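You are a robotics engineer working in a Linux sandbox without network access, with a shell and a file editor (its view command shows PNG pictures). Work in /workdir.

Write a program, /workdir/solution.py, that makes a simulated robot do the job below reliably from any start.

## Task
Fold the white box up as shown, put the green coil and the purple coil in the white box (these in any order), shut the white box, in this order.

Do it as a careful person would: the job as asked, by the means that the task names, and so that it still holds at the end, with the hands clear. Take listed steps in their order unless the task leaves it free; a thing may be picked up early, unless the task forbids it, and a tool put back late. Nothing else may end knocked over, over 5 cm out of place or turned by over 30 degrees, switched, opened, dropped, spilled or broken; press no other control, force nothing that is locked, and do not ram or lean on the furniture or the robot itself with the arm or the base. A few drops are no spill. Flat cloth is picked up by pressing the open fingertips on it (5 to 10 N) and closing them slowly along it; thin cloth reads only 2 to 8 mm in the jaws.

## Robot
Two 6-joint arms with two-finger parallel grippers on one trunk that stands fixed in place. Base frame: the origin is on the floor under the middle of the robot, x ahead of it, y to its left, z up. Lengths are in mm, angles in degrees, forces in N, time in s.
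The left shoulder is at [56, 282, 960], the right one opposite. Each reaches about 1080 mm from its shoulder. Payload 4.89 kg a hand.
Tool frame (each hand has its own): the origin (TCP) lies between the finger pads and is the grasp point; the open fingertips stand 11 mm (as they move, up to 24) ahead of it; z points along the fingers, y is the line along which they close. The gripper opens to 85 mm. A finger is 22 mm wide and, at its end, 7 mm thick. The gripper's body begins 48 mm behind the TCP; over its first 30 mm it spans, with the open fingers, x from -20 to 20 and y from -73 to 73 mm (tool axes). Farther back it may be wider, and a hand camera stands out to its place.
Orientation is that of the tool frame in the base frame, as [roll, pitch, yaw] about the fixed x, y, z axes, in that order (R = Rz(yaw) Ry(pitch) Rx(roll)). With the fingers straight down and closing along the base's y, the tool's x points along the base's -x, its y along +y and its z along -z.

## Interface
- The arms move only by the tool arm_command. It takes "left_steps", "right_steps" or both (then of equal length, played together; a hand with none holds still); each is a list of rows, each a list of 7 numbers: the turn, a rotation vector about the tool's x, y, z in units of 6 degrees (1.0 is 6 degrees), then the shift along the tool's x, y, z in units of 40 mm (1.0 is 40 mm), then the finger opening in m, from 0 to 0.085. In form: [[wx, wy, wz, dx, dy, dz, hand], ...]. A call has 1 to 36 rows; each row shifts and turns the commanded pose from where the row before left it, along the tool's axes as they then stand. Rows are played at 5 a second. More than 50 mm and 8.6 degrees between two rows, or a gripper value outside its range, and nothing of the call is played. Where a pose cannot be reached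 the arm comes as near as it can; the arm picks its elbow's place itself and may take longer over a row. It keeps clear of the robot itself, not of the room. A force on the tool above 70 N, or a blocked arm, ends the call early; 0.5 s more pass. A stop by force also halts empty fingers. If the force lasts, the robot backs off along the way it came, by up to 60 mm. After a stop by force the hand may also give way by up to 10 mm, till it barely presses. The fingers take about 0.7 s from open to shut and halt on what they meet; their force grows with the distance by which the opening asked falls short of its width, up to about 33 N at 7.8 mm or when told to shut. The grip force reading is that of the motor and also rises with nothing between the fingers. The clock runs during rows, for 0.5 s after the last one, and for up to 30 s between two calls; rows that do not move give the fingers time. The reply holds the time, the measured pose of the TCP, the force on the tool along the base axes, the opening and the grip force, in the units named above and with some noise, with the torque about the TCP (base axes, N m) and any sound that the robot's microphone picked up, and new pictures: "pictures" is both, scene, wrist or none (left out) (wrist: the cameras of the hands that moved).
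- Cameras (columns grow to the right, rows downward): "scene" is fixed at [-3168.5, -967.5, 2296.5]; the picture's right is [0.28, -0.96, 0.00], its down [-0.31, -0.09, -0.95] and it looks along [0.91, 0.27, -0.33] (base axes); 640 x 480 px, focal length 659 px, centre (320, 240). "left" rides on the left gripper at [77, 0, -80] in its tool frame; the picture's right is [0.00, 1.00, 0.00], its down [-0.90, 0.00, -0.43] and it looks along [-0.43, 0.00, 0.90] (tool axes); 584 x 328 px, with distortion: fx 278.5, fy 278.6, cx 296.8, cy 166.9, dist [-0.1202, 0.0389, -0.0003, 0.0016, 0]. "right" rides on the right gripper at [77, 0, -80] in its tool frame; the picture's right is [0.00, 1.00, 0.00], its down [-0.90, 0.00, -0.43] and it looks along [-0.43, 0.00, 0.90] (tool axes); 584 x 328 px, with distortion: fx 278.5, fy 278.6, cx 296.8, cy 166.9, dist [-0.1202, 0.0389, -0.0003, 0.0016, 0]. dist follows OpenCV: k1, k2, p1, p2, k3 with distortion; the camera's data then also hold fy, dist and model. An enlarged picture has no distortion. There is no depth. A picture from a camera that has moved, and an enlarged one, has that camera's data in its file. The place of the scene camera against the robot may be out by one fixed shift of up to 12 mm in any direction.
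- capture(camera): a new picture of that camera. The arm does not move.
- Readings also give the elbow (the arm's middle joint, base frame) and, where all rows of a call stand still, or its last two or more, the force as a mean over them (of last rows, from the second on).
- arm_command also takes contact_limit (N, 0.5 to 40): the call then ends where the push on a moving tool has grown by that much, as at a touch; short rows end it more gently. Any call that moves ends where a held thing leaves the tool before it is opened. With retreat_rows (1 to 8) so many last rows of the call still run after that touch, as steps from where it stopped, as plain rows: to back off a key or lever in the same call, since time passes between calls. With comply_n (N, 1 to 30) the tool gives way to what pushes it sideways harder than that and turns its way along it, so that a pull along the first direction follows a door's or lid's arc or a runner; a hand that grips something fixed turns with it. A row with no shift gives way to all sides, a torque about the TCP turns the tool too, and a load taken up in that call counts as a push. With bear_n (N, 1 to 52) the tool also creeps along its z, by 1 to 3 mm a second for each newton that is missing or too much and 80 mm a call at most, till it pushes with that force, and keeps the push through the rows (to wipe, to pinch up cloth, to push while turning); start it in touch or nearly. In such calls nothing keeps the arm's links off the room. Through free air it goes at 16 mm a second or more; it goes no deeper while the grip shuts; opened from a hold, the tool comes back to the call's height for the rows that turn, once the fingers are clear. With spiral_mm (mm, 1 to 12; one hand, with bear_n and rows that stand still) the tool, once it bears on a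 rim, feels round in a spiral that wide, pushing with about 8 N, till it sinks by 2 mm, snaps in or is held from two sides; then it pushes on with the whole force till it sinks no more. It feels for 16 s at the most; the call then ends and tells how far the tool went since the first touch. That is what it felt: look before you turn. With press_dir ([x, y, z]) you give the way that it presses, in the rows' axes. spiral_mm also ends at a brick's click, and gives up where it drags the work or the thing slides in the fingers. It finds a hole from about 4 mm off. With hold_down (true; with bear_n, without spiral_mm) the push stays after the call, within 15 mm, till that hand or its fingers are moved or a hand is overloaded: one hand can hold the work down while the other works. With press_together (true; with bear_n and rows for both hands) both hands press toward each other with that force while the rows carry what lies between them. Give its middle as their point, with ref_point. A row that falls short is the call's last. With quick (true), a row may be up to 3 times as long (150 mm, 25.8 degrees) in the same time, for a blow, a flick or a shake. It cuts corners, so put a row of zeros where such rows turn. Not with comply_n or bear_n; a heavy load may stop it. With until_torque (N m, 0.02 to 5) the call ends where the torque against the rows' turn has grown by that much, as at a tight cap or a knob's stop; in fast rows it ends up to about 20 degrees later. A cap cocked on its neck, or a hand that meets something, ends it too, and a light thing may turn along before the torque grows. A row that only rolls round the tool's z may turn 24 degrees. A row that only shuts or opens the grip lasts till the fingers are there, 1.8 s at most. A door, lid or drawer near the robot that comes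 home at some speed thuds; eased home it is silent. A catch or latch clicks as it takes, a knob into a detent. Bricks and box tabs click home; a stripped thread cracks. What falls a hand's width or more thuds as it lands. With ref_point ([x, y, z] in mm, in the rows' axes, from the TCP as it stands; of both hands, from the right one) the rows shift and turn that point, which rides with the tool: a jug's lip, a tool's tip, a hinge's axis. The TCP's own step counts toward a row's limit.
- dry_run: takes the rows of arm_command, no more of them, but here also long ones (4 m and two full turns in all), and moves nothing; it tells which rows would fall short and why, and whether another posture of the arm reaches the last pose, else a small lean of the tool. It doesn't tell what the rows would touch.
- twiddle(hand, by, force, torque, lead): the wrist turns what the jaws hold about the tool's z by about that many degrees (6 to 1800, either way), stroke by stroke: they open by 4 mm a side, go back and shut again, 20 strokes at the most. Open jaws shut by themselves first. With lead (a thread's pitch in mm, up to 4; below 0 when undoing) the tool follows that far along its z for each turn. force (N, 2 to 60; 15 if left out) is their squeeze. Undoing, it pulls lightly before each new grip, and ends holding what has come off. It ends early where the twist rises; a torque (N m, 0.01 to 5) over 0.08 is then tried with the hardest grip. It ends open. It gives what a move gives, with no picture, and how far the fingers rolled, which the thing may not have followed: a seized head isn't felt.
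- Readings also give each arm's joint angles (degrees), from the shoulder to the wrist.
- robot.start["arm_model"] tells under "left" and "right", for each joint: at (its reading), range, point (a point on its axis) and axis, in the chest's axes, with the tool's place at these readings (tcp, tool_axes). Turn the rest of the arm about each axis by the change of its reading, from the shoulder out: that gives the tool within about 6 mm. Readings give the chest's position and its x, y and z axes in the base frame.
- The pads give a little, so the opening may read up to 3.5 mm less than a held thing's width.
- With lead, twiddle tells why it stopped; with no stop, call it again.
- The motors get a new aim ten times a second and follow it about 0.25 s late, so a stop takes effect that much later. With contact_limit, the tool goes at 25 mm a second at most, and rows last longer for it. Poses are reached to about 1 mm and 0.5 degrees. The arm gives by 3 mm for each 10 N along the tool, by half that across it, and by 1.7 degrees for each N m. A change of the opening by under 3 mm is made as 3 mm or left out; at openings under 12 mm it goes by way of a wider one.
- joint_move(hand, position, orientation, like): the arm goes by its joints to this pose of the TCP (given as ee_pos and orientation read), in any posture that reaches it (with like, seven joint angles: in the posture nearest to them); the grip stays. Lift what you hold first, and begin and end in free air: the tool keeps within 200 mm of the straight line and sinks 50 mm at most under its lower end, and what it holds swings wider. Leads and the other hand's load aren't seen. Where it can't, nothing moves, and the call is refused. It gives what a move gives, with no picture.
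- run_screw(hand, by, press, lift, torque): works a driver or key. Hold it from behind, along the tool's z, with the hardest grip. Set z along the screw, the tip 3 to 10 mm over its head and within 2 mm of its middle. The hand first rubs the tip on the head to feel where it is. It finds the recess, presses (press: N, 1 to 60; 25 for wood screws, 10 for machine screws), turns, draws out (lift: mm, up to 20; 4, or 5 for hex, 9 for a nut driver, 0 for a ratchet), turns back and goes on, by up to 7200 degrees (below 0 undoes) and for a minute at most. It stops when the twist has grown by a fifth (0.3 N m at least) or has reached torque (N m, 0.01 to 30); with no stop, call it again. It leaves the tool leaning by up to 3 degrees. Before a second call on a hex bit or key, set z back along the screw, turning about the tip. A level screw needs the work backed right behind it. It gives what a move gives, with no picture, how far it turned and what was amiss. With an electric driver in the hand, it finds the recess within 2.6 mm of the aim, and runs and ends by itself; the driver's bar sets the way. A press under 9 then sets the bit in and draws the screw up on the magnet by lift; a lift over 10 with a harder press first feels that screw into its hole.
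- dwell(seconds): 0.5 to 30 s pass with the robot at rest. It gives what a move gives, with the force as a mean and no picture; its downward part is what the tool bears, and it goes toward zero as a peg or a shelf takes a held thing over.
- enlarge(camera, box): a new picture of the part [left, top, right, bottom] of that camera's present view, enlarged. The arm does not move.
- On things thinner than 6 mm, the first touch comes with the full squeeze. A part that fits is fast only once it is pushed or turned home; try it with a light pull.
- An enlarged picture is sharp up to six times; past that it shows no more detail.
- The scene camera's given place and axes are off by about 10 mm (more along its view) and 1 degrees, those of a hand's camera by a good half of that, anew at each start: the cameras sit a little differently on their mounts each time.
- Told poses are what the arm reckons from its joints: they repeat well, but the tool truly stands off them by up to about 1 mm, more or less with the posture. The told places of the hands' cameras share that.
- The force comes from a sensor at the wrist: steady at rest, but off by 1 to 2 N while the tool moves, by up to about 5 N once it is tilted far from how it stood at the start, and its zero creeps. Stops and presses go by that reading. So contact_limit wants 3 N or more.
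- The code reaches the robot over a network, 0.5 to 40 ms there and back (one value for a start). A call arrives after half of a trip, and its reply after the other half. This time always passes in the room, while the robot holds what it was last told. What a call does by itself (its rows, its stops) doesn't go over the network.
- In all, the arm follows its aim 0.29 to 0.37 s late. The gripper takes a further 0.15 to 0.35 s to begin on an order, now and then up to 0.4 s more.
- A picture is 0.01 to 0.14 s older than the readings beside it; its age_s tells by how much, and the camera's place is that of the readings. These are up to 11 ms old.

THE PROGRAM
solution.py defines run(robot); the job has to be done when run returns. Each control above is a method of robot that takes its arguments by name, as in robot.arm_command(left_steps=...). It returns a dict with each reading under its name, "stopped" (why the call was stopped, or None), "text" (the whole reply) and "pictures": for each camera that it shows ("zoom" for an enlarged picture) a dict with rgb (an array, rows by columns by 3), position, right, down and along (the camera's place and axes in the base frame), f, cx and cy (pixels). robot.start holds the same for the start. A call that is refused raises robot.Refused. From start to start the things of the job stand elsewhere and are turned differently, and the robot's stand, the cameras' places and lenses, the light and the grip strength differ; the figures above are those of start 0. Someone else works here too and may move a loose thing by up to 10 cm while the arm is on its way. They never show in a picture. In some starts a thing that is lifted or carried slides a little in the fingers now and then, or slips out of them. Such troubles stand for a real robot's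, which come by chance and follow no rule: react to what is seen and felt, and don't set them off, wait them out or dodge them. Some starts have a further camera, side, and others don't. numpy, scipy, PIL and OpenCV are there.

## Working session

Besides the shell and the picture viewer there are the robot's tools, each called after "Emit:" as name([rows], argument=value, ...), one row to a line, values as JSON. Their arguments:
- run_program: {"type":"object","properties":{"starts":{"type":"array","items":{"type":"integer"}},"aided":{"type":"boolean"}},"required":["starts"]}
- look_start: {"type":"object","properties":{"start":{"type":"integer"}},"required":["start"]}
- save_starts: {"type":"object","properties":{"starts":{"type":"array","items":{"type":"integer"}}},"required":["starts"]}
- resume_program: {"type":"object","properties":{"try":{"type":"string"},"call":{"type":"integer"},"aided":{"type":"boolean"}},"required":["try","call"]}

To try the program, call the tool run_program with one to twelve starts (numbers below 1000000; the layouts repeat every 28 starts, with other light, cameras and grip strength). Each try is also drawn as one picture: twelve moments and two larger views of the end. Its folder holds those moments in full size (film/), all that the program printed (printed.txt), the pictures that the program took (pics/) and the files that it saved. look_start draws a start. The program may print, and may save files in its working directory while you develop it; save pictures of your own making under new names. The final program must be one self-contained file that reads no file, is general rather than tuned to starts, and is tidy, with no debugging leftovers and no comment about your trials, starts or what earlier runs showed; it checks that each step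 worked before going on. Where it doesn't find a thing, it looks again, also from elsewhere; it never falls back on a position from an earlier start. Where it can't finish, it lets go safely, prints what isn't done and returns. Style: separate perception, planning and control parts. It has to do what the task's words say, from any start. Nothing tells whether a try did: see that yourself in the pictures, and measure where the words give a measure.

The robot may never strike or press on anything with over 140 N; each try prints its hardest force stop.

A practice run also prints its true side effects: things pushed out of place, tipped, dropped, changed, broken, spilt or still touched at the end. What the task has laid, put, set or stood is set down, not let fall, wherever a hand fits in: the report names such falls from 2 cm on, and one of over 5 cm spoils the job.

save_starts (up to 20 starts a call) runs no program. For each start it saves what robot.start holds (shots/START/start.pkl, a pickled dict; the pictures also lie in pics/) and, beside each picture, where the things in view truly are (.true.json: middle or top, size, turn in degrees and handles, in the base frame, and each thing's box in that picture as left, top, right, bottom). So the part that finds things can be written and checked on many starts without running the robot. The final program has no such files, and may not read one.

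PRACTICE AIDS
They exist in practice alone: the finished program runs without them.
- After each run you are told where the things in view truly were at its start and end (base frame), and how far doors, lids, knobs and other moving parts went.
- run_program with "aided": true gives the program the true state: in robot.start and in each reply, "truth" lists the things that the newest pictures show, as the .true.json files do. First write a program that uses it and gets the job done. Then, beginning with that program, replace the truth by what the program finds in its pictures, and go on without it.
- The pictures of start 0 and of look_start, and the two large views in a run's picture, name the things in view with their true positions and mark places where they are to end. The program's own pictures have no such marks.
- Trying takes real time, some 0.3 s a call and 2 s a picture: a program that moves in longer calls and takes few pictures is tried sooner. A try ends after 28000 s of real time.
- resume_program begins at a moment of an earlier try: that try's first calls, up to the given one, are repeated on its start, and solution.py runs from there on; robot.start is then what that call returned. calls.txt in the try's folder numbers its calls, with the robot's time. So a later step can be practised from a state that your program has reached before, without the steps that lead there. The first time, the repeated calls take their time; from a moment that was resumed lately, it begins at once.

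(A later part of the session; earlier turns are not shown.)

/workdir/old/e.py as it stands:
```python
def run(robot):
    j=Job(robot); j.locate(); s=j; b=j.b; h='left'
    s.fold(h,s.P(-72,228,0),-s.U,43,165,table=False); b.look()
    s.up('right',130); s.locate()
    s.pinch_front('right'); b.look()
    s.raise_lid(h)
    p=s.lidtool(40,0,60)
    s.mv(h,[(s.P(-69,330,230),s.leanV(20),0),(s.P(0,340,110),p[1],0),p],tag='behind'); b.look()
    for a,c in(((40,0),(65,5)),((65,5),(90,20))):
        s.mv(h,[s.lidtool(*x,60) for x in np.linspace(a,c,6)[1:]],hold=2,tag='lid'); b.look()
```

```bash
cd /workdir && cat src/c_perception.py; cat dev/debug.py dev/e.py
```

```text
# -------------------------------------------------------------- perception

CELL = 4  # mm per pixel of a map of the table
MAP_X, MAP_Y = np.meshgrid(np.arange(400., 1200, CELL), np.arange(-500., 800, CELL), indexing="ij")
COIL_HUES = {"green": (70, 180), "purple": (245, 345)}
FINE = 4  # how many times finer than a picture the silhouette is drawn
EDGE_GLOW = 0.3  # pixels by which white card looks larger than it is
Sighting = namedtuple("Sighting", "box folds support mounts")


def sample(image, pixels):
    """The image at any array of pixel positions."""
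    flat = pixels.reshape(len(pixels), -1, 2).astype(np.float32)
    return cv2.remap(image, flat, None, cv2.INTER_LINEAR, borderMode=cv2.BORDER_REPLICATE).reshape(pixels.shape[:-1])


class View:
    """A picture of a hand's camera. mount is how that camera sits off its told place."""

    def __init__(self, hand, picture, poses, mount):
        self.hand, self.picture, self.mount = hand, picture, mount
        self.spheres = [np.concatenate(part) for part in zip(*map(hand_spheres, poses))]
        self.rgb = picture["rgb"].astype(np.float32)
        red, least = self.rgb[..., 0], self.rgb.min(axis=2)
        self.wood = (red > 50) & (self.rgb[..., 2] < 0.7 * red)
        tint = np.median(least[self.wood] / red[self.wood]) if self.wood.any() else 0.5
        self.card = cv2.GaussianBlur(least - tint * red, (0, 0), 0.6)  # zero on wood, whether lit or shaded
        self.card /= np.percentile(self.card, 98)

    def place(self):
        told = np.column_stack([self.picture[axis] for axis in ("right", "down", "along")])
        return (self.picture["position"] + told @ self.mount[:3],
                told @ Rotation.from_rotvec(self.mount[3:], degrees=True).as_matrix())

    def lens(self):
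        c = self.picture
        return (np.array([[c["f"], 0, c["cx"]], [0, c.get("fy", c["f"]), c["cy"]], [0, 0, 1]]),
                vec(*c.get("dist", [0] * 5)))

    def project(self, points):
        (position, axes), (K, (k1, k2, p1, p2, k3)) = self.place(), self.lens()
        local = (points - position) @ axes
        x, y = np.moveaxis(np.clip(local[..., :2] / np.maximum(local[..., 2:], 1), -3, 3), -1, 0)
        r = x * x + y * y
        scale = 1 + r * (k1 + r * (k2 + r * k3))
        return np.stack([K[0, 0] * (x * scale + 2 * p1 * x * y + p2 * (r + 2 * x * x)) + K[0, 2],
                         K[1, 1] * (y * scale + 2 * p2 * x * y + p1 * (r + 2 * y * y)) + K[1, 2]], axis=-1)

    def cast(self, points, height):
        """Where the lines of sight through these points meet a level."""
        eye = self.place()[0]
        return eye + (points - eye) * (eye[2] - height) / (eye[2] - points[..., 2:])

    def unproject(self, pixel, height):
        eye, axes = self.place()
        ray = cv2.undistortPoints(vec(*pixel).reshape(1, 1, 2), *self.lens()).ravel()
        return self.cast(eye + axes @ vec(*ray, 1), height)

    def sees(self, points, margin=4):
        """Which points are in the picture and behind neither hand."""
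        eye, pixels = self.place()[0], self.project(points)
        seen = np.all((pixels > margin) & (pixels < vec(*self.card.shape[::-1]) - 1 - margin), axis=-1)
        length = np.linalg.norm(points - eye, axis=-1)
        rays = (points - eye) / length[..., None]
        for centre, radius in zip(self.spheres[0] - eye, self.spheres[1]):
            seen &= np.linalg.norm(rays * np.clip(rays @ centre, 0, length)[..., None] - centre, axis=-1) > radius
        return seen

    def slopes(self, image, height, blur):
        """How the image changes along x and y on the map of a level; zero where that is not seen."""
        points = np.stack([MAP_X, MAP_Y, np.full_like(MAP_X, height)], axis=-1)
        seen = cv2.erode(self.sees(points).astype(np.uint8), np.ones((3, 3)))
        slopes = np.clip(np.gradient(cv2.GaussianBlur(sample(image, self.project(points)), (0, 0), 0.7)), -0.2, 0.2)
        return [cv2.GaussianBlur(slope * seen, (0, 0), blur) for slope in slopes]


def search_box(view, folds, near, yaws, heights):
    """The rough place of the box: where the picture turns to card all round its outline."""
    best, size = (-np.inf, None), 95
    for height in heights:
        along_x, along_y = view.slopes(view.card, height, 1.5)
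        inflow = -(np.gradient(along_x, axis=0) + np.gradient(along_y, axis=1))
        inflow = np.pad(inflow, size).astype(np.float32)
        for yaw in yaws:
            box, shape = BoxFrame(*near[:2], height, yaw), np.zeros((2 * size + 1,) * 2, np.float32)
            for corners in panel_corners(box, folds):
                cells = (view.cast(corners, height) - box.origin)[:, 1::-1] / CELL + size
                cv2.fillPoly(shape, [np.round(cells).astype(np.int32)], 1)
            _, score, _, (column, row) = cv2.minMaxLoc(cv2.matchTemplate(inflow, shape, cv2.TM_CCORR))
            if score > best[0]:
                best = score, BoxFrame(MAP_X[row, column], MAP_Y[row, column], height, yaw)
    return best[1]


class Outline:
    """Points on the box's silhouette in a view, and the picture's edges next to them."""

    def __init__(self, view, box, folds, reach):
        self.view, self.points, normals = view, {}, []
        places, covered = panel_places(box, folds), np.zeros(np.multiply(view.card.shape, FINE), np.uint8)
        for name, panel in PANELS.items():
            R, p = places[name]
            facing = unit(view.place()[0] - R @ panel.corners.mean(axis=0) - p) @ R[:, 2]
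            corners = panel.corners + 1.5 * np.sign(facing) * Z
            rim = np.concatenate([np.linspace(a, b, 2 * count + 1)[1::2]
                                  for a, b in zip(corners, np.roll(corners, -1, axis=0))
                                  if (count := int(np.linalg.norm(b - a) / 5))])
            pixels = view.project(rim @ R.T + p)
            cv2.fillPoly(covered, [np.round(pixels * FINE).astype(np.int32)], 1)
            if abs(facing) > 0.1:  # a panel that is seen edge-on shows no white face
                self.points[name] = rim, pixels
        self.names, self.flat, self.normals, self.edges, self.found = self.match(places, covered, reach)

    def match(self, places, covered, reach):
        parts = []
        for name, (rim, pixels) in self.points.items():
            before, after = pixels - np.roll(pixels, 1, axis=0), np.roll(pixels, -1, axis=0) - pixels
            spacing = np.linalg.norm(after, axis=1)
            before, after = (d / (np.linalg.norm(d, axis=1)[:, None] + 1e-9) for d in (before, after))
            normals = (before + after)[:, ::-1] * (0.5, -0.5)
            ahead, behind = (sample(covered, FINE * (pixels + side * normals))
                             | sample(covered, FINE * (pixels + 3 * side * normals)) for side in (1, -1))
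            normals[ahead > behind] *= -1
            keep = (ahead != behind) & (np.sum(before * after, axis=1) > 0.98) & (spacing > 1.5)
            keep &= self.view.sees(rim @ places[name][0].T + places[name][1])
            parts.append((np.full(keep.sum(), name), rim[keep], pixels[keep], normals[keep]))
        names, flat, pixels, normals = map(np.concatenate, zip(*parts))
        if not len(names):
            return names, flat, normals, pixels, np.zeros(0, bool)
        offsets = np.arange(-reach - 1, reach + 1.1, 0.25)
        profile = sample(self.view.card, pixels[:, None] + offsets[:, None] * normals[:, None])
        drop, offsets = profile[:, :-8] - profile[:, 8:], offsets[4:-4]
        peak = np.argmax(drop * (1 - 0.3 * (offsets / reach) ** 2), axis=1)
        strength = drop[np.arange(len(peak)), peak]
        weights = np.maximum(drop - 0.6 * strength[:, None], 0) * (abs(offsets - offsets[peak, None]) < 1.6) + 1e-9
        edges = pixels + normals * (weights @ offsets / weights.sum(axis=1) - EDGE_GLOW)[:, None]
        return names, flat, normals, edges, (strength > 0.07) & (abs(offsets[peak]) < reach)

    def misses(self, places):
        """How far the picture's edges lie off the silhouette, in pixels."""
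        points = np.empty_like(self.flat)
        for name in PANELS:
            mine = self.names == name
            points[mine] = self.flat[mine] @ places[name][0].T + places[name][1]
        return np.sum((self.edges - self.view.project(points)) * self.normals, axis=1)

    def hits(self, places, tolerance=1.5):
        return self.found & (abs(self.misses(places)) < tolerance)


def fit_box(views, box, folds, loose=(), calibrate=False):
    """Fits the box's place and the loose folds to the views; if asked, the table's height and the mounts too."""
    mounts = {view.hand: view.mount for view in views}
    start = vec(*box.origin, box.yaw, *[folds[name] for name in loose], *np.concatenate(list(mounts.values())))
    spread = vec(50, 50, 30 * calibrate, 20, *[15] * len(loose), *[5, 5, 15, 0.7, 0.7, 0.7] * len(mounts))
    spread[4 + len(loose):] *= calibrate
    free = spread > 0

    def unpack(steps):
        values = start.copy()
        values[free] += steps * spread[free]
        mounts.update(zip(mounts, values[4 + len(loose):].reshape(-1, 6)))
        for view in views:
            view.mount = mounts[view.hand]
        return BoxFrame(*values[:4]), {**folds, **dict(zip(loose, values[4:]))}

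    def residuals(steps):
        places = panel_places(*unpack(steps))
        misses = np.concatenate([outline.misses(places)[outline.found] for outline in outlines])
        return np.concatenate([misses / (1 + (misses / tolerance) ** 2) ** 0.35, steps])

    steps = np.zeros(free.sum())
    for reach in (20, 12, 6, 3, 3) if calibrate else (10, 6, 3, 3):
        outlines, tolerance = [Outline(view, *unpack(steps), reach) for view in views], reach / 5
        steps = least_squares(residuals, steps, method="lm", diff_step=1e-4, max_nfev=8 * (len(steps) + 1)).x
    box, folds = unpack(steps)
    places = panel_places(box, folds)
    hits = np.concatenate([outline.hits(places) for outline in outlines])
    return Sighting(box, folds, hits.sum() / max(len(hits), 50), mounts)


def search_folds(view, box, folds, names):
    """The rough angles of some folds; of angles that look alike, those nearest to what is expected."""
    def score(trial):
        hits = Outline(view, box, trial, 3).hits(panel_places(box, trial), 2.5)
        return 0.3 * hits.sum() - np.sum(~hits) - 0.04 * sum(abs(trial[name] - folds[name]) for name in names)

    best = folds
    for name in names:
        best = max(({**best, name: angle} for angle in (folds[name], *range(0, 125, 5))), key=score)
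    return best


def find_table_edge(views, height):
    """The table's near edge, as x at y = 0 and slope: the longest step from dark floor to wood."""
    rise = sum(view.slopes(np.log(view.rgb[..., 0] + 10), height, 0.5)[0] for view in views)
    ys, xs, best = np.arange(-200., 600, 2 * CELL), np.arange(450., 800), (-np.inf, 0, 0)
    for slope in np.arange(-0.15, 0.15, 0.005):
        rows, columns = np.broadcast_arrays(xs[:, None] + slope * ys - MAP_X[0, 0], ys - MAP_Y[0, 0])
        scores = sample(rise, np.stack([columns, rows], axis=-1) / CELL).mean(axis=1)
        best = max(best, (scores.max(), xs[scores.argmax()], slope))
    return best[1:]


def is_bare_table(views, point, radius):
    """Whether a view shows nothing but table round a point."""
    patch = point + np.array([(r * cos(a), r * sin(a), 0) for r in (radius / 2, radius) for a in range(0, 360, 30)])
    return any(view.sees(patch).all() and sample(view.wood.astype(np.float32), view.project(patch)).mean() > 0.9
               for view in views)


def find_coil(view, colour, floor):
    """The point on a level on which the coil of a colour lies, or None."""
    hue, saturation, value = cv2.split(cv2.cvtColor(cv2.GaussianBlur(view.rgb, (0, 0), 0.8), cv2.COLOR_RGB2HSV))
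    low, high = COIL_HUES[colour]
    mask = ((hue > low) & (hue < high) & (saturation > 0.22) & (value > 12)).astype(np.uint8)
    count, labels = cv2.connectedComponents(cv2.morphologyEx(mask, cv2.MORPH_OPEN, np.ones((3, 3))))
    coil = np.array([(25 * cos(a), 25 * sin(a), w) for a in range(0, 360, 15) for w in (15, COIL_HEIGHT)])
    found = []
    for label in range(1, count):
        pixels = np.argwhere(labels == label)[:, ::-1].astype(np.float32)
        blob = cv2.moments(cv2.convexHull(pixels))
        if blob["m00"] < 60 or len(pixels) < 0.4 * blob["m00"]:
            continue
        centre = aim = vec(blob["m10"], blob["m01"]) / blob["m00"]
        for _ in range(4):
            place = view.unproject(aim, floor)
            model = cv2.moments(cv2.convexHull(view.project(place + coil).astype(np.float32)))
            aim = aim + centre - vec(model["m10"], model["m01"]) / max(model["m00"], 1)
        share = blob["m00"] / max(model["m00"], 1)
        if 0.4 < share < 1.7:
            found.append((abs(np.log(share)), place))
    return min(found, key=lambda each: each[0])[1] if found else None


class Eyes:
    """Points the hands' cameras and takes their pictures."""

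    CAMERA, SIGHT = vec(77, 0, -80), vec(-sin(18), 0, cos(18))  # in tool axes; the sight clears the fingers

    def __init__(self, arms):
        self.arms = arms
        self.mounts = {hand: np.zeros(6) for hand in HANDS}

    def take(self, hand):
        picture = self.arms.robot.capture(camera=hand)["pictures"][hand]
        return View(hand, picture, [self.arms.pose(each) for each in HANDS], self.mounts[hand])

    def look(self, hand, target, yaw=0, tilt=0, distance=360):
        """A view of a target, from nearer to the arm's base where the wanted viewpoint is too far out."""
        R = turn(Z, yaw) @ turn(Y, tilt) @ DOWN
        eye = target - distance * R @ self.SIGHT
        outward = (eye - ARM_BASES[hand]) * (1, 1, 0)
        eye -= unit(outward) * max(0, np.linalg.norm(outward) - 720)
        R = Rotation.from_rotvec(np.cross(R @ self.SIGHT, unit(target - eye))).as_matrix() @ R
        pose = Pose(eye - R @ self.CAMERA, R, 85)
        self.arms.rise(hand, min(pose.p[2], target[2] + 240))
        self.arms.go(hand, pose, settle=2)
        return self.take(hand)

import json, pickle, sys, zlib, time as _time
LOG=open('log.txt','w')
def log(*a): print(*a,file=LOG); LOG.flush()
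def f1(v): return '['+','.join('%.1f'%x for x in v)+']'
A=vec; rot=turn; Rot=Rotation
TH={}; NCALL=[0]; ABORT=[True]; KIN={}; VIEWS=[]; PEEK=[True]
def take(r):
    for t in r.get('truth') or []:
        TH[t['name'] if t['name']!='coil' else 'coil%d'%len([k for k in TH if k.startswith('coil')])]=t
class Proxy:
    def __init__(s,robot): s._r=robot
    def __getattr__(s,n):
        f=getattr(s._r,n)
        if n in('start','Refused'): return f
        def g(*a,**k):
            NCALL[0]+=1; r=f(*a,**k)
            if r.get('truth'):
                for k_ in [k_ for k_ in TH if k_.startswith('coil')]: del TH[k_]
                TH.clear(); take(r)
            return r
        return g
_move=Arms.move; _init=Arms.__init__
def dinit(s,robot):
    _init(s,Proxy(robot)); m=robot.start.get('arm_model') or pickle.loads(bytes.fromhex(MODEL))
    for h in HANDS: KIN[h]=Kin(m[h],vec(0,0,960))
    take(robot.start)
def caller():
    f=sys._getframe(2)
    while f.f_code.co_name in('go','arrive','dmove','rise','lift_clear','come_down','press','set_grip'): f=f.f_back
    return '%s:%d'%(f.f_code.co_name,f.f_lineno)
def dmove(s,hand,*path,**k):
    tag=caller(); other=HANDS[hand=='left']; o=s.pose(other); So=KIN[other].spheres(o.p,o.R,o.grip)[0]; worst=1e9; miss=0; wall=0
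    P=s.subdivide(s.aim[hand],path,k.get('step',30),k.get('swing',6))
    for q in P[::3]+P[-1:]:
        S,e=KIN[hand].spheres(q.p,q.R,q.grip); worst=min(worst,gap(S,So)[0]); miss=max(miss,e); wall=max(wall,abs(KIN[hand].fk(KIN[hand].q)[2][2:,1]).max()*(hand=='left'))
    if worst<20 or miss>2 or wall>640: log('   !! gap %.0f miss %.0f wall %.0f'%(worst,miss,wall),tag,hand,f1(s.aim[hand].p),f1(P[-1].p))
    n=len(s.sounds); st=_move(s,hand,*path,**k); p=s.pose(hand)
    if n<len(s.sounds) and not s.sounds[n:].strip(): s.sounds=s.sounds[:n]
    log(tag,'#%d t=%.0f'%(NCALL[0],s.readings['time']),hand[0].upper(),'p'+f1(p.p),'e'+f1(p.p-s.aim[hand].p),'F'+f1(s.force(hand)),'o%.1f'%p.grip,'| oF'+f1(s.force(other)),(st or '').replace('stopped in ','').replace('the force on the tool','F')[:50],s.sounds[n:].strip())
    return st
Arms.move=dmove; Arms.__init__=dinit
SHORT={'near side':'ls','far side':'rs','near front ear':'lfe','far front ear':'rfe','near back ear':'lbe','far back ear':'rbe','front wall':'fw','wall top':'wt','inner wall':'iw','back wall':'bw','lid':'L','near wing':'llw','far wing':'rlw','flap':'lf'}
def angles():
    ab=lambda n:''.join(w[0] for w in n.split()[2:]).replace('l','L',1) if n.endswith(' lid') else ''.join(w[0] for w in n.split()[2:])
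    return {ab(t['name']):t['now'] for t in TH.values() if 'now' in t}
def peek(arms,tag='',cam='scene',only=None):
    if not PEEK[0]: return
    r=arms.robot.capture(camera=cam); b=TH.get('white box'); an=angles()
    if not b: return
    log('  LOOK',tag,'%d,%d,%d y%d t%d'%(*b.get('centre'),b.get('yaw'),b.get('tilt')),' '.join('%s%.0f'%(k,an[k]) for k in (only.split() if only else SHORT.values()) if abs(an.get(k,0))>2))
def wrap(cls,name,after=None,before=None):
    f=getattr(cls,name)
    def g(s,*a,**k):
        if before: before(s,*a,**k)
        r=f(s,*a,**k)
        if after: after(s,r,*a,**k)
        return r
    setattr(cls,name,g)
def told(s,r,*a,**k):
    b=TH.get('white box'); B=s.box; an=angles()
    log('  SEE',f1(B.origin),'y%.1f'%B.yaw,*(['err',f1(B.origin-vec(*b['centre'])+Z),'%.1f'%(B.yaw-b['yaw'])] if b else []),'sup%.2f'%LAST[0],' '.join('%s%.0f/%s'%(SHORT[n],s.folds[n],'%.0f'%an[SHORT[n]] if SHORT[n] in an else '?') for n in SHORT if n in UNS[0]))
LAST=[0]; _fit=fit_box
def fit_box(*a,**k):
    r=_fit(*a,**k); LAST[0]=r.support
    if r.support<=GOOD_SUPPORT: log('   poor fit %.2f'%r.support)
    if k.get('calibrate'): log('  MOUNT',*[f1(m) for m in r.mounts.values()])
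    return r
UNS=[()]; wrap(Scene,'watch',told,lambda s,*a,**k:UNS.__setitem__(0,set(s.unsure))); wrap(Scene,'study',told)
wrap(Scene,'survey',lambda s,r:log('  EDGE',f1(s.edge)))
def coiltold(s,r,view,colour):
    T=[vec(*t['centre']) for k,t in TH.items() if k.startswith('coil')]
    log('  COIL',colour,f1(s.coils[colour]) if r else None,*(['err',f1(min((s.coils[colour]-t for t in T),key=np.linalg.norm))] if r and T else []))
wrap(Scene,'note_coil',coiltold)
def keepview(s,v,hand):
    pic=dict(v.picture); pic['rgb']=cv2.imencode('.png',pic['rgb'])[1].tobytes()
    with open('views.pkl','ab') as f: pickle.dump(dict(n=NCALL[0],hand=hand,pic=pic,poses=[tuple(s.arms.pose(h)) for h in HANDS],mount=v.mount,truth=list(TH.values())),f)
wrap(Eyes,'take',keepview)
_print=print
def print(*a,**k):
    if 'file' not in k: _print('  PRINT',*a,file=LOG)
    _print(*a,**k)
STEP=[0]; FIRST=[0]; LASTSTEP=[99]; STATE=[None]
def state(j):
    s=j.scene; B=s.box
    return dict(box=B and (*B.origin,B.yaw),folds=s.folds,unsure=s.unsure,coils=s.coils,edge=s.edge,mounts=s.eyes.mounts,pinned=j.pinned,sounds=j.arms.sounds,aim={h:tuple(j.arms.aim[h]) for h in HANDS},n=NCALL[0])
def restore(j,d):
    s=j.scene; j.skills.box=BoxFrame(*d['box']); s.folds=d['folds']; s.unsure=d.get('unsure',set()); s.coils=d['coils']; s.edge=d['edge']; s.eyes.mounts=d['mounts']; j.pinned=d['pinned']; NCALL[0]=d['n']; j.arms.sounds=d.get('sounds','')
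    for h in HANDS: j.arms.aim[h]=Pose(*d['aim'][h])
_attempt=Job.attempt
def dattempt(j,step):
    i=STEP[0]; STEP[0]+=1
    if i<FIRST[0]: return
    if i==FIRST[0] and STATE[0]:
        restore(j,pickle.loads(zlib.decompress(bytes.fromhex(STATE[0]))))
        globals()['is_bare_table']=lambda *a:True
    if i>LASTSTEP[0]: raise SystemExit
    with open('states.txt','a') as f: _print(i,NCALL[0],zlib.compress(pickle.dumps(state(j))).hex(),file=f)
    log('== STEP',i,j.steps()[i][0],'call',NCALL[0]); return _attempt(j,step)
Job.attempt=dattempt
for _n in 'raise_front hold_back_ears roll_front bear_on_top lock_front raise_lid bring_lid_over tuck_flap'.split():
    wrap(Skills,_n,lambda s,r,*a,_n=_n,**k:peek(s.arms,_n))
```

```bash
cd /workdir && ls runs/055_start9 runs/055_start9/pics | head -60; grep -n "== STEP" runs/055_start*/log.txt | head -100
```

```text
runs/055_start9:
calls.txt
film
film.png
log.txt
pics
printed.txt
solution.py
states.txt
views.pkl

runs/055_start9/pics:
000_left.json
000_left.png
000_right.json
000_right.png
000_scene.json
000_scene.png
006_left.json
006_left.png
007_right.json
007_right.png
011_left.json
011_left.png
014_left.json
014_left.png
016_left.json
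016_left.png
019_left.json
019_left.png
024_right.json
024_right.png
026_right.json
026_right.png
029_right.json
029_right.png
031_right.json
031_right.png
038_right.json
038_right.png
042_right.json
042_right.png
055_left.json
055_left.png
061_right.json
061_right.png
064_right.json
064_right.png
076_left.json
076_left.png
083_right.json
083_right.png
086_right.json
086_right.png
090_right.json
090_right.png
102_left.json
102_left.png
113_left.json
113_left.png
runs/055_start0/log.txt:1:== STEP 0 find the box and the coils call 0
runs/055_start0/log.txt:23:== STEP 1 slide the blank into reach call 26
runs/055_start0/log.txt:109:== STEP 2 fold the far side call 117
runs/055_start0/log.txt:128:== STEP 3 fold the near side call 136
runs/055_start0/log.txt:151:== STEP 4 fold the back ears call 159
runs/055_start0/log.txt:184:== STEP 5 fold the front ears call 190
runs/055_start0/log.txt:208:== STEP 6 raise the front wall call 213
runs/055_start0/log.txt:223:== STEP 7 roll and lock the front wall call 227
runs/055_start0/log.txt:270:== STEP 8 fold the lid's flap call 273
runs/055_start0/log.txt:290:== STEP 9 fold the far wing call 293
runs/055_start0/log.txt:303:== STEP 10 fold the near wing call 306
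runs/055_start0/log.txt:318:== STEP 11 raise the lid call 321
runs/055_start0/log.txt:354:== STEP 12 put the coils in the box call 351
runs/055_start0/log.txt:460:== STEP 13 shut the box call 447
runs/055_start1/log.txt:1:== STEP 0 find the box and the coils call 0
runs/055_start1/log.txt:23:== STEP 1 slide the blank into reach call 26
runs/055_start1/log.txt:282:== STEP 2 fold the far side call 277
runs/055_start1/log.txt:313:== STEP 3 fold the near side call 309
runs/055_start1/log.txt:335:== STEP 4 fold the back ears call 331
runs/055_start1/log.txt:358:== STEP 5 fold the front ears call 353
runs/055_start1/log.txt:381:== STEP 6 raise the front wall call 375
runs/055_start1/log.txt:396:== STEP 7 roll and lock the front wall call 389
runs/055_start1/log.txt:442:== STEP 8 fold the lid's flap call 436
runs/055_start1/log.txt:461:== STEP 9 fold the far wing call 455
runs/055_start11/log.txt:1:== STEP 0 find the box and the coils call 0
runs/055_start11/log.txt:24:== STEP 1 slide the blank into reach call 26
runs/055_start11/log.txt:110:== STEP 2 fold the far side call 117
runs/055_start11/log.txt:129:== STEP 3 fold the near side call 136
runs/055_start11/log.txt:152:== STEP 4 fold the back ears call 159
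runs/055_start11/log.txt:197:== STEP 5 fold the front ears call 201
runs/055_start11/log.txt:220:== STEP 6 raise the front wall call 223
runs/055_start11/log.txt:235:== STEP 7 roll and lock the front wall call 237
runs/055_start11/log.txt:297:== STEP 8 fold the lid's flap call 300
runs/055_start11/log.txt:317:== STEP 9 fold the far wing call 320
runs/055_start11/log.txt:330:== STEP 10 fold the near wing call 333
runs/055_start11/log.txt:345:== STEP 11 raise the lid call 348
runs/055_start11/log.txt:382:== STEP 12 put the coils in the box call 379
runs/055_start11/log.txt:432:== STEP 13 shut the box call 426
runs/055_start12/log.txt:1:== STEP 0 find the box and the coils call 0
runs/055_start12/log.txt:23:== STEP 1 slide the blank into reach call 26
runs/055_start12/log.txt:142:== STEP 2 fold the far side call 150
runs/055_start12/log.txt:162:== STEP 3 fold the near side call 170
runs/055_start12/log.txt:184:== STEP 4 fold the back ears call 192
runs/055_start12/log.txt:207:== STEP 5 fold the front ears call 214
runs/055_start12/log.txt:255:== STEP 6 raise the front wall call 260
runs/055_start12/log.txt:270:== STEP 7 roll and lock the front wall call 274
runs/055_start12/log.txt:315:== STEP 8 fold the lid's flap call 320
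runs/055_start12/log.txt:335:== STEP 9 fold the far wing call 340
runs/055_start25/log.txt:1:== STEP 0 find the box and the coils call 0
runs/055_start25/log.txt:23:== STEP 1 slide the blank into reach call 26
runs/055_start25/log.txt:169:== STEP 2 fold the far side call 176
runs/055_start25/log.txt:188:== STEP 3 fold the near side call 195
runs/055_start25/log.txt:210:== STEP 4 fold the back ears call 217
runs/055_start25/log.txt:233:== STEP 5 fold the front ears call 239
runs/055_start25/log.txt:256:== STEP 6 raise the front wall call 261
runs/055_start25/log.txt:271:== STEP 7 roll and lock the front wall call 275
runs/055_start25/log.txt:336:== STEP 8 fold the lid's flap call 339
runs/055_start25/log.txt:356:== STEP 9 fold the far wing call 359
runs/055_start25/log.txt:369:== STEP 10 fold the near wing call 372
runs/055_start25/log.txt:384:== STEP 11 raise the lid call 387
runs/055_start25/log.txt:417:== STEP 12 put the coils in the box call 417
runs/055_start25/log.txt:459:== STEP 13 shut the box call 451
runs/055_start9/log.txt:1:== STEP 0 find the box and the coils call 0
runs/055_start9/log.txt:23:== STEP 1 slide the blank into reach call 26
runs/055_start9/log.txt:149:== STEP 2 fold the far side call 156
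runs/055_start9/log.txt:168:== STEP 3 fold the near side call 175
runs/055_start9/log.txt:190:== STEP 4 fold the back ears call 197
runs/055_start9/log.txt:213:== STEP 5 fold the front ears call 219
runs/055_start9/log.txt:237:== STEP 6 raise the front wall call 242
runs/055_start9/log.txt:253:== STEP 7 roll and lock the front wall call 257
runs/055_start9/log.txt:297:== STEP 8 fold the lid's flap call 304
runs/055_start9/log.txt:318:== STEP 9 fold the far wing call 325
```

```bash
cd /workdir && sed -n 285,372p runs/055_start9/log.txt | cut -c1-170; echo; sed -n 288,354p runs/055_start0/log.txt | cut -c1-170
```

```text
  LOOK bear_on_top 749,106,742 y-5 t0 ls91 rs91 lfe90 rfe90 lbe79 rbe84 fw90 wt92 iw89
lock_front:919 #294 t=637 L p[762.3,34.3,827.2] e[0.3,-1.4,-1.0] F[-0.8,-0.6,-0.9] o0.0 | oF[1.5,-2.7,0.6]  
  LOOK lock_front 749,106,742 y-5 t0 ls91 rs91 lfe90 rfe90 lbe79 rbe84 fw90 wt90 iw89
lock_front:1316 #296 t=638 L p[762.1,34.7,859.8] e[-0.2,0.4,0.1] F[-1.1,-1.0,-0.8] o0.0 | oF[2.0,-2.6,0.5]  
unclamp_front:796 #297 t=640 R p[695.7,37.2,788.1] e[0.0,-0.1,0.1] F[1.8,-2.7,0.4] o30.4 | oF[-0.9,-0.7,-0.7]  
unclamp_front:797 #298 t=642 R p[641.9,41.7,832.5] e[-0.4,-0.1,-0.5] F[1.7,-2.6,0.2] o30.4 | oF[-1.0,-0.9,-0.6]  
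park:673 #299 t=643 L p[761.6,35.1,970.0] e[-0.6,0.5,0.3] F[-0.4,-0.8,-0.4] o0.0 | oF[1.4,-3.0,0.2]  
park:674 #300 t=647 L p[541.2,450.6,999.3] e[1.2,0.6,-0.4] F[-0.9,-0.4,-0.3] o85.0 | oF[1.6,-2.9,0.7]  
park:673 #301 t=649 R p[642.5,41.8,969.6] e[0.4,-0.1,-0.1] F[1.5,-2.6,0.1] o30.4 | oF[-0.2,-1.1,-0.5]  
park:674 #302 t=652 R p[499.5,-340.2,999.5] e[-0.5,-0.2,-0.2] F[0.2,-0.9,0.4] o85.0 | oF[-1.0,-0.9,-0.6]  
look:563 #303 t=656 L p[783.5,151.7,983.1] e[-0.7,-0.5,-0.1] F[-0.8,-0.5,0.6] o85.0 | oF[-0.3,-0.6,-0.2]  
  SEE [747.6,106.3,739.7] y-5.2 err [-1.4,0.3,-1.3] -0.2 sup0.84 
== STEP 8 fold the lid's flap call 304
park:674 #305 t=660 L p[540.9,450.7,998.4] e[0.9,0.7,-1.3] F[-0.7,-0.6,-0.6] o85.0 | oF[-0.6,-0.9,0.0]  
hold_down:706 #306 t=665 R p[758.4,243.0,858.1] e[-1.7,0.2,-1.6] F[1.4,0.5,0.5] o0.0 | oF[-0.8,-0.7,-0.5]  
hold_down:706 #307 t=666 R p[761.5,241.8,860.0] e[1.4,-1.0,0.3] F[1.4,0.3,0.5] o0.0 | oF[-0.7,-1.0,-0.5]  
hold_down:706 #308 t=670 R p[760.9,242.0,774.6] e[0.8,-0.8,0.1] F[0.6,0.2,0.2] o0.0 | oF[-0.6,-0.8,-0.1]  
hold_down:707 #309 t=673 R p[761.2,242.2,768.0] e[1.1,-0.6,-6.5] F[-6.1,-4.5,23.4] o0.0 | oF[-0.7,-1.0,-0.5]  
look:563 #310 t=677 L p[817.1,325.4,980.5] e[0.9,-0.0,0.7] F[-0.8,-0.5,0.5] o85.0 | oF[-9.6,-6.2,36.0]  
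  SEE [748.9,107.2,739.7] y-4.9 err [-0.1,1.2,-1.3] 0.1 sup0.85 
lift_edge:738 #312 t=682 L p[777.0,437.6,859.3] e[-0.4,-0.4,-0.4] F[-0.8,-0.8,-0.1] o0.0 | oF[-9.1,-6.6,35.8]  
lift_edge:738 #313 t=687 L p[776.8,438.2,769.5] e[-0.6,0.2,-0.7] F[-1.3,-0.8,-0.5] o0.0 | oF[-9.3,-5.5,36.0]  
lift_edge:740 #314 t=689 L p[776.4,437.4,763.7] e[0.0,0.0,0.0] F[-1.1,-0.7,0.3] o0.0 | oF[-8.6,-6.0,35.8] row 7 (left hand): F changed by as much as was ask 
lift_edge:744 #315 t=690 L p[775.9,430.0,764.0] e[0.0,0.0,0.0] F[-1.4,0.8,-0.5] o0.0 | oF[-9.0,-5.9,36.0] row 7 (left hand): F changed by as much as was ask 
lift_edge:751 #316 t=692 L p[776.0,429.7,764.0] e[0.5,4.5,0.7] F[-1.5,9.6,1.1] o0.0 | oF[-9.0,-6.2,35.9]  
lift_edge:751 #317 t=693 L p[776.0,429.5,764.1] e[0.6,5.7,1.0] F[-2.2,14.3,1.1] o0.0 | oF[-9.0,-6.3,35.9]  
lift_edge:754 #318 t=696 L p[775.6,412.4,790.8] e[1.3,1.4,1.1] F[-0.8,5.0,1.9] o0.0 | oF[-8.8,-6.2,35.7]  
fold:778 #319 t=700 L p[772.1,371.7,794.6] e[0.4,0.3,0.5] F[-1.8,1.3,1.3] o0.0 | oF[-8.6,-5.9,36.0]  
fold:780 #321 t=711 L p[774.3,403.0,795.4] e[-0.1,0.0,-0.2] F[-0.8,-0.8,0.1] o0.0 | oF[-8.0,-5.9,35.9]  
fold:781 #322 t=712 L p[774.8,402.5,860.0] e[0.5,-0.5,0.3] F[-0.9,-0.7,-0.8] o0.0 | oF[-7.7,-5.4,35.5]  
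look:562 #323 t=713 L p[775.1,402.8,980.0] e[0.3,0.3,0.3] F[-1.0,-1.0,-1.3] o0.0 | oF[-8.1,-5.6,35.2]  
look:563 #324 t=718 L p[816.1,326.1,979.3] e[-0.2,-0.3,-0.5] F[-1.1,-0.3,0.3] o84.8 | oF[-8.0,-5.6,35.6]  
  SEE [749.5,107.2,739.7] y-4.9 err [0.5,1.2,-1.3] 0.1 sup0.84 lf71/71
== STEP 9 fold the far wing call 325
lift_edge:738 #326 t=721 L p[902.2,317.0,859.6] e[0.1,0.1,-0.1] F[-0.5,-1.1,0.0] o0.0 | oF[-7.6,-5.6,35.7]  
lift_edge:738 #327 t=726 L p[902.6,316.6,770.4] e[0.5,-0.3,0.2] F[-1.0,-0.6,-0.4] o0.0 | oF[-7.6,-5.5,35.0]  
lift_edge:740 #328 t=728 L p[902.8,316.4,763.7] e[0.0,0.0,0.0] F[-1.2,-0.8,0.6] o0.0 | oF[-7.6,-5.5,35.3] row 8 (left hand): F changed by as much as was ask 
lift_edge:744 #329 t=729 L p[895.0,317.8,764.1] e[0.0,0.0,0.0] F[-0.2,-0.4,-0.2] o0.0 | oF[-7.6,-5.6,35.5] row 7 (left hand): F changed by as much as was ask 
lift_edge:751 #330 t=731 L p[894.2,318.1,763.8] e[4.2,-0.1,2.4] F[12.3,-1.4,2.1] o0.0 | oF[-7.8,-5.2,35.7]  
lift_edge:754 #331 t=734 L p[876.0,319.5,789.1] e[-0.5,0.1,-0.3] F[-1.1,0.0,-0.6] o0.0 | oF[-7.8,-4.0,35.4]  
fold:778 #332 t=738 L p[820.0,323.6,777.3] e[-0.6,-0.3,-0.2] F[-0.5,-0.6,-0.1] o0.0 | oF[-7.8,-3.9,35.3]  
fold:780 #334 t=748 L p[866.8,319.8,796.3] e[-0.6,-0.1,0.2] F[-1.6,-0.7,-0.9] o0.0 | oF[-7.5,-3.7,35.5]  
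fold:781 #335 t=750 L p[866.6,319.7,859.1] e[-0.2,-0.1,-0.6] F[-1.7,-0.7,-1.2] o0.0 | oF[-6.7,-3.3,35.2]  
look:562 #336 t=751 L p[866.3,318.8,979.1] e[-0.3,-0.9,-0.6] F[-1.4,-0.4,-0.7] o0.0 | oF[-6.8,-3.5,35.4]  
look:563 #337 t=753 L p[783.0,326.4,984.4] e[-0.0,-0.0,0.2] F[-1.6,-0.4,-0.4] o85.0 | oF[-7.0,-3.7,35.1]  
  SEE [750.2,107.9,739.7] y-4.5 err [-0.8,0.9,-1.3] -0.5 sup0.98 rlw45/6
fold:770 #339 t=756 L p[901.1,318.8,859.7] e[-0.1,0.1,0.0] F[-1.3,-0.5,0.1] o0.0 | oF[-7.5,-3.7,35.4]  
fold:770 #340 t=760 L p[901.8,318.8,782.1] e[0.6,0.1,-0.2] F[-1.4,-0.7,-0.4] o0.0 | oF[-6.9,-3.6,35.4]  
fold:778 #341 t=764 L p[818.2,325.8,773.3] e[0.0,0.6,0.4] F[-1.3,-0.7,0.0] o0.0 | oF[-6.6,-3.3,35.2]  
fold:780 #343 t=775 L p[866.4,321.7,796.6] e[0.0,0.3,0.5] F[-1.7,-0.4,-0.6] o0.0 | oF[-6.7,-3.1,35.2]  
fold:781 #344 t=776 L p[865.6,321.4,859.5] e[-0.8,-0.3,-0.2] F[-1.3,-0.3,-1.2] o0.0 | oF[-6.3,-3.1,34.8]  
look:562 #345 t=778 L p[865.4,322.4,979.2] e[-0.2,1.0,-0.5] F[-1.6,-0.5,-1.2] o0.0 | oF[-5.9,-3.2,34.5]  
look:563 #346 t=779 L p[782.7,326.8,984.5] e[0.7,-0.4,0.3] F[-1.7,-0.2,-0.1] o84.8 | oF[-6.0,-3.2,34.8]  
  SEE [750.3,108.0,739.7] y-4.5 err [-0.7,1.0,-1.3] -0.5 sup0.97 rlw44/6
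fold:770 #348 t=782 L p[900.6,319.4,858.7] e[-0.5,0.4,-1.0] F[-1.5,-0.2,-0.2] o0.0 | oF[-6.6,-3.4,35.2]  
fold:770 #349 t=786 L p[900.7,319.1,781.7] e[-0.4,0.1,-0.5] F[-1.7,-0.4,-0.4] o0.0 | oF[-5.8,-2.9,34.9]  
fold:778 #350 t=790 L p[817.6,325.6,772.4] e[-0.5,0.2,-0.5] F[-1.3,0.2,0.0] o0.0 | oF[-5.7,-3.2,34.9]  
fold:780 #352 t=800 L p[865.9,321.8,796.0] e[-0.4,0.1,-0.1] F[-1.8,-1.0,-0.8] o0.0 | oF[-5.6,-3.0,35.1]  
fold:781 #353 t=802 L p[866.7,321.7,858.9] e[0.8,-0.1,-0.8] F[-1.8,-0.5,-1.3] o0.0 | oF[-5.3,-2.5,34.6]  
look:562 #354 t=804 L p[866.6,321.7,979.8] e[-0.1,0.0,0.1] F[-1.3,-0.6,-0.7] o0.0 | oF[-5.5,-2.8,34.8]  
look:563 #355 t=805 L p[781.9,327.4,984.8] e[-0.1,0.0,0.6] F[-1.5,-0.2,-0.4] o85.0 | oF[-5.2,-2.8,34.8]  
  SEE [750.6,108.1,739.7] y-4.5 err [-1.4,1.1,-1.3] -0.5 sup0.98 rlw45/6
  PRINT Trying again: the far wing does not stay up.
withdraw:690 #357 t=807 L p[782.0,327.4,984.9] e[0.1,0.0,0.1] F[-1.1,-0.1,-0.5] o85.0 | oF[-5.2,-2.8,34.8]  
park:674 #358 t=810 L p[539.7,449.7,999.8] e[-0.3,-0.3,0.1] F[-1.0,0.2,-0.6] o85.0 | oF[-5.0,-2.8,35.1]  
park:673 #359 t=812 R p[763.2,245.2,947.9] e[0.8,2.0,-21.8] F[0.8,-0.5,0.5] o0.0 | oF[-1.2,-0.5,-0.6]  
park:673 #360 t=813 R p[763.0,245.2,969.9] e[-0.2,0.0,0.2] F[1.2,-0.3,0.3] o0.0 | oF[-1.2,-0.3,-0.8]  
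park:674 #361 t=818 R p[497.3,-338.8,997.0] e[-2.7,1.2,-2.7] F[0.0,-0.7,0.0] o84.8 | oF[-1.3,-0.3,-0.4]  
look:563 #362 t=823 L p[786.4,154.6,985.7] e[0.9,0.1,2.3] F[-1.5,0.1,-0.0] o85.0 | oF[0.1,-0.9,0.4]  
  SEE [750.2,106.7,739.7] y-4.6 err [-1.8,-0.3,-1.3] -0.6 sup0.79 
park:674 #364 t=826 L p[538.7,450.6,1000.1] e[-1.3,0.6,0.4] F[-1.5,-1.3,-1.1] o85.0 | oF[-0.1,-0.4,0.4]  
hold_down:706 #365 t=833 R p[761.3,242.4,858.7] e[0.1,-0.9,-1.0] F[0.2,-0.2,0.0] o0.0 | oF[-1.4,-0.4,-0.9]  
hold_down:706 #366 t=837 R p[761.8,241.7,773.4] e[0.6,-1.6,-1.1] F[0.6,0.0,0.6] o0.0 | oF[-1.2,-0.8,-0.4]  
hold_down:707 #367 t=839 R p[761.9,241.6,768.3] e[0.7,-1.7,-6.2] F[-6.0,-3.9,23.9] o0.0 | oF[-1.2,-0.7,-0.7]  
look:563 #368 t=844 L p[816.8,326.4,978.9] e[0.5,0.4,-0.9] F[-1.5,-0.2,0.1] o85.0 | oF[-9.3,-5.3,35.9]  
  SEE [752.0,107.8,739.7] y-4.2 err [0.0,0.8,-1.3] -0.2 sup0.76 
fold:770 #370 t=846 L p[901.5,319.2,859.3] e[-0.3,-0.3,-0.4] F[-1.4,-0.3,0.1] o0.0 | oF[-9.3,-5.4,36.1]  
fold:770 #371 t=850 L p[901.8,319.6,782.4] e[-0.0,0.1,-0.0] F[-1.5,-0.4,-0.3] o0.0 | oF[-8.6,-5.2,35.8]  
fold:778 #372 t=854 L p[820.1,325.8,777.4] e[-0.1,0.3,-0.1] F[-0.9,-0.2,-0.4] o0.0 | oF[-8.6,-5.1,35.4]  
fold:780 #374 t=864 L p[866.8,322.3,795.9] e[-0.2,0.3,-0.2] F[-1.4,-0.2,-1.3] o0.0 | oF[-8.4,-4.7,35.8]  
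fold:781 #375 t=866 L p[866.4,321.3,859.2] e[-0.4,-1.0,-0.5] F[-0.9,0.2,-0.9] o0.0 | oF[-7.9,-4.5,35.1]  
look:562 #376 t=867 L p[867.3,321.0,980.3] e[0.9,-0.3,0.6] F[-1.4,0.2,-1.0] o0.0 | oF[-7.8,-4.4,35.3]  
look:563 #377 t=869 L p[782.6,327.7,984.5] e[-0.0,0.4,0.3] F[-1.5,-0.2,-0.6] o85.0 | oF[-7.9,-4.5,35.4]  
  SEE [751.2,108.4,739.7] y-4.4 err [-0.8,1.4,-1.3] -0.4 sup0.97 rlw45/6
fold:770 #379 t=872 L p[902.3,319.2,858.9] e[0.3,-0.2,-0.8] F[-1.3,-0.2,-0.3] o0.0 | oF[-7.8,-4.4,35.4]  
fold:770 #380 t=876 L p[903.0,318.5,782.4] e[1.0,-0.9,-0.0] F[-1.0,-0.2,-0.7] o0.0 | oF[-8.1,-4.4,35.9]  
fold:778 #381 t=880 L p[820.0,325.3,772.4] e[1.0,-0.5,-0.5] F[-0.9,-0.1,-0.4] o0.0 | oF[-7.8,-4.3,35.6]  
fold:780 #383 t=890 L p[867.8,321.4,796.1] e[0.6,-0.7,-0.0] F[-1.4,-0.3,-0.7] o0.0 | oF[-7.2,-3.7,35.5]  

look:563 #292 t=673 L p[730.9,317.9,980.1] e[-0.2,0.4,-0.2] F[-0.2,0.2,-0.2] o85.0 | oF[-7.7,-5.1,34.3]  
  SEE [672.0,97.7,740.2] y-2.9 err [-0.0,0.7,-0.8] 0.1 sup0.94 lf71/70
== STEP 9 fold the far wing call 293
lift_edge:738 #294 t=676 L p[815.9,312.2,859.6] e[-1.1,-0.4,-0.6] F[0.3,0.1,0.2] o0.0 | oF[-8.1,-5.1,34.8]  
lift_edge:738 #295 t=680 L p[816.1,312.4,770.6] e[-0.9,-0.2,-0.1] F[0.3,0.5,0.3] o0.0 | oF[-7.7,-4.3,35.0]  
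lift_edge:740 #296 t=683 L p[816.6,312.1,764.1] e[0.0,0.0,0.0] F[-0.6,0.4,1.3] o0.0 | oF[-7.2,-4.9,34.3] row 8 (left hand): F changed by as much as was ask 
lift_edge:744 #297 t=684 L p[809.5,312.9,764.1] e[0.0,0.0,0.0] F[-0.2,0.3,0.5] o0.0 | oF[-7.6,-4.8,34.5] row 6 (left hand): F changed by as much as was ask 
lift_edge:751 #298 t=686 L p[808.6,313.0,764.5] e[4.3,-0.2,3.3] F[12.5,-1.3,2.8] o0.0 | oF[-7.7,-4.6,34.5]  
lift_edge:754 #299 t=689 L p[795.9,315.3,794.1] e[5.1,1.5,4.9] F[13.5,3.2,6.6] o0.0 | oF[-8.4,-3.6,34.2]  
fold:778 #300 t=692 L p[735.0,316.8,780.2] e[0.2,0.0,2.2] F[0.7,0.1,3.4] o0.0 | oF[-7.7,-3.4,33.8]  
fold:780 #302 t=703 L p[781.8,315.0,796.2] e[0.0,0.6,-0.4] F[-0.4,-0.2,-0.1] o0.0 | oF[-8.0,-2.8,34.4]  
fold:781 #303 t=704 L p[781.4,314.9,860.1] e[-0.4,-0.1,-0.1] F[0.5,0.0,-0.6] o0.0 | oF[-7.4,-3.7,34.3]  
look:562 #304 t=706 L p[780.9,315.0,980.5] e[-0.5,0.1,0.3] F[0.2,0.1,0.1] o0.0 | oF[-6.9,-2.7,33.3]  
look:563 #305 t=708 L p[698.3,316.5,985.2] e[0.6,-0.9,0.5] F[0.1,-0.4,-0.4] o84.8 | oF[-7.4,-3.1,34.1]  
  SEE [674.1,98.7,740.2] y-2.1 err [0.1,0.7,-0.8] -0.1 sup0.94 rlw94/93
== STEP 10 fold the near wing call 306
lift_edge:738 #307 t=711 L p[548.3,325.6,859.8] e[0.0,0.1,-0.4] F[0.2,0.1,0.5] o0.0 | oF[-7.7,-3.3,34.4]  
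lift_edge:738 #308 t=715 L p[548.5,326.3,770.2] e[0.2,0.8,-0.5] F[0.0,0.3,-0.3] o0.0 | oF[-7.3,-2.9,34.5]  
lift_edge:742 #309 t=717 L p[548.2,325.9,761.2] e[-0.1,0.4,-0.5] F[0.5,0.3,-0.4] o0.0 | oF[-7.5,-2.9,34.2]  
lift_edge:744 #310 t=718 L p[556.6,325.4,761.1] e[0.0,0.0,0.0] F[-1.5,-0.5,1.3] o0.0 | oF[-7.0,-2.8,34.4] row 6 (left hand): F changed by as much as was ask 
lift_edge:751 #311 t=720 L p[558.3,326.1,761.9] e[-2.9,0.9,-0.8] F[-8.3,1.4,-0.1] o0.0 | oF[-4.7,-1.8,33.7]  
lift_edge:751 #312 t=721 L p[559.4,326.5,762.1] e[-3.8,1.3,-1.3] F[-10.3,3.2,0.3] o0.0 | oF[-3.1,-1.6,33.7]  
lift_edge:751 #313 t=722 L p[560.1,326.4,762.3] e[-4.3,1.3,-1.5] F[-11.6,5.2,0.3] o0.0 | oF[-1.9,-1.6,33.4]  
lift_edge:754 #314 t=726 L p[574.9,326.3,793.0] e[-3.0,1.7,1.2] F[-10.2,3.6,4.9] o0.0 | oF[0.9,-1.8,32.9]  
fold:778 #315 t=729 L p[634.1,321.9,779.8] e[0.2,-0.4,1.8] F[0.2,-0.7,3.7] o0.0 | oF[1.0,-1.6,33.8]  
fold:780 #317 t=740 L p[587.0,324.1,796.6] e[0.1,0.0,0.0] F[-0.6,0.2,-0.3] o0.0 | oF[1.2,-1.9,33.3]  
fold:781 #318 t=741 L p[586.1,323.9,860.0] e[-0.9,-0.2,-0.2] F[-0.4,0.1,-0.3] o0.0 | oF[1.1,-2.0,33.5]  
look:562 #319 t=743 L p[586.9,323.9,968.7] e[0.8,0.0,0.5] F[0.1,-0.1,-0.5] o0.0 | oF[1.5,-1.8,33.2]  
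look:563 #320 t=745 L p[771.8,319.0,967.8] e[0.2,0.4,-0.4] F[0.9,-0.0,-0.0] o85.0 | oF[0.7,-2.1,34.5]  
  SEE [674.8,98.2,740.2] y-3.2 err [-0.2,1.2,-0.8] -0.2 sup0.78 llw94/93
== STEP 11 raise the lid call 321
park:674 #322 t=748 L p[538.6,449.0,1000.4] e[-1.4,-1.0,0.2] F[0.0,-0.3,0.0] o85.0 | oF[1.5,-2.5,35.3]  
park:673 #323 t=751 R p[684.6,237.3,950.8] e[0.8,3.3,-19.4] F[-0.6,-0.9,1.7] o0.0 | oF[0.2,-0.6,0.5]  
park:673 #324 t=752 R p[684.5,237.3,969.5] e[-0.1,0.0,-0.7] F[-0.9,-0.6,1.3] o0.0 | oF[0.2,-0.2,0.4]  
park:674 #325 t=756 R p[496.9,-339.8,1000.3] e[-3.1,0.2,0.1] F[1.1,1.0,-0.1] o85.0 | oF[-0.3,-0.6,0.7]  
look:563 #326 t=760 L p[726.3,158.1,979.5] e[-0.3,0.0,-0.8] F[1.1,-0.5,-0.2] o85.0 | oF[0.5,0.6,1.4]  
  SEE [673.8,97.2,740.2] y-3.4 err [-0.2,0.2,-0.8] -0.4 sup0.94 
park:674 #328 t=764 L p[539.7,449.0,1001.5] e[-0.3,-1.0,1.3] F[0.0,-0.2,0.0] o85.0 | oF[0.8,0.4,0.9]  
clamp_front:789 #329 t=768 R p[622.8,26.6,859.8] e[0.0,-0.4,-0.4] F[0.0,-0.9,-0.1] o30.4 | oF[0.3,0.2,0.1]  
clamp_front:789 #330 t=772 R p[623.1,26.3,788.9] e[0.3,-0.7,-0.0] F[-0.4,-0.9,0.0] o30.4 | oF[0.3,0.2,0.2]  
clamp_front:790 #331 t=774 R p[623.1,26.3,788.9] e[0.3,-0.7,-0.0] F[-0.4,-0.9,0.1] o9.6 | oF[0.2,0.2,0.2]  
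   !! gap 280 miss 0 wall 643 raise_lid:955 left [539.7,449.0,1001.5] [753.3,353.2,860.2]
raise_lid:955 #332 t=780 L p[752.4,354.3,859.3] e[-0.9,1.1,-0.9] F[-0.3,1.0,0.3] o26.0 | oF[0.3,-1.1,0.3]  
raise_lid:955 #333 t=783 L p[752.4,354.1,802.2] e[-0.9,0.9,-0.8] F[-0.1,0.2,1.1] o26.0 | oF[0.8,-1.4,0.4]  
raise_lid:956 #334 t=786 L p[754.2,315.8,770.6] e[-0.8,1.1,-0.5] F[0.3,0.6,1.2] o26.0 | oF[0.7,-1.1,-0.4]  
raise_lid:957 #335 t=788 L p[754.2,316.1,770.6] e[-0.8,1.4,-0.5] F[0.5,0.9,0.7] o2.9 | oF[0.0,-0.9,-0.1]  
raise_lid:958 #336 t=791 L p[747.4,147.5,885.8] e[2.6,7.4,-1.2] F[9.9,14.6,-6.3] o4.0 | oF[-8.0,-15.5,8.0]  
raise_lid:960 #338 t=800 L p[748.1,242.4,869.6] e[-2.8,-2.4,0.2] F[-3.7,-7.9,-2.7] o3.2 | oF[2.7,4.4,4.3]  
raise_lid:961 #339 t=803 L p[747.2,241.3,869.9] e[-3.7,-3.5,0.5] F[-0.3,0.2,-0.7] o26.0 | oF[0.1,0.4,5.2]  
raise_lid:962 #340 t=805 L p[745.2,248.0,938.3] e[-0.4,0.2,-0.9] F[-0.3,-0.4,-0.2] o26.0 | oF[-0.3,0.0,4.8]  
  LOOK raise_lid 677,97,747 y-4 t4 ls89 rs91 lfe90 rfe90 lbe50 rbe79 fw90 wt84 iw96 L48 rlw93 lf57
unclamp_front:796 #342 t=807 R p[623.1,26.6,790.9] e[0.3,-0.4,2.0] F[-0.3,-1.2,0.3] o30.4 | oF[-0.2,-0.3,-0.3]  
unclamp_front:797 #343 t=808 R p[569.3,29.8,833.0] e[0.0,-0.3,-0.9] F[0.5,-1.5,-0.2] o30.4 | oF[0.0,-0.3,-0.1]  
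park:673 #344 t=810 L p[744.9,248.8,969.6] e[-0.3,0.8,-0.6] F[-0.5,0.0,-0.1] o26.0 | oF[0.5,-1.1,0.0]  
park:674 #345 t=814 L p[539.1,449.7,1000.8] e[-0.9,-0.3,0.6] F[0.0,-0.5,0.3] o85.0 | oF[0.2,-0.9,-0.1]  
park:673 #346 t=815 R p[569.5,29.1,970.7] e[0.0,-0.8,0.5] F[0.1,-1.3,0.6] o30.4 | oF[0.0,-0.1,0.1]  
park:674 #347 t=819 R p[499.3,-340.1,999.2] e[-0.7,-0.1,-1.0] F[1.3,0.9,0.7] o85.0 | oF[-0.5,-0.3,0.4]  
look:563 #348 t=822 L p[726.7,158.5,980.0] e[0.9,1.4,-0.3] F[0.2,-0.6,-0.3] o85.0 | oF[1.0,0.2,0.3]  
   poor fit 0.56
   poor fit 0.64
   poor fit 0.47
   poor fit 0.64
   poor fit 0.47
   poor fit 0.64
look:563 #350 t=828 L p[725.9,157.2,1071.0] e[0.1,0.1,0.7] F[0.3,-0.7,-0.1] o85.0 | oF[1.2,0.2,0.1]  
  SEE [674.4,96.5,740.2] y-2.3 err [-0.6,-0.5,-0.8] 1.7 sup0.71 bw42/?
== STEP 12 put the coils in the box call 351
```

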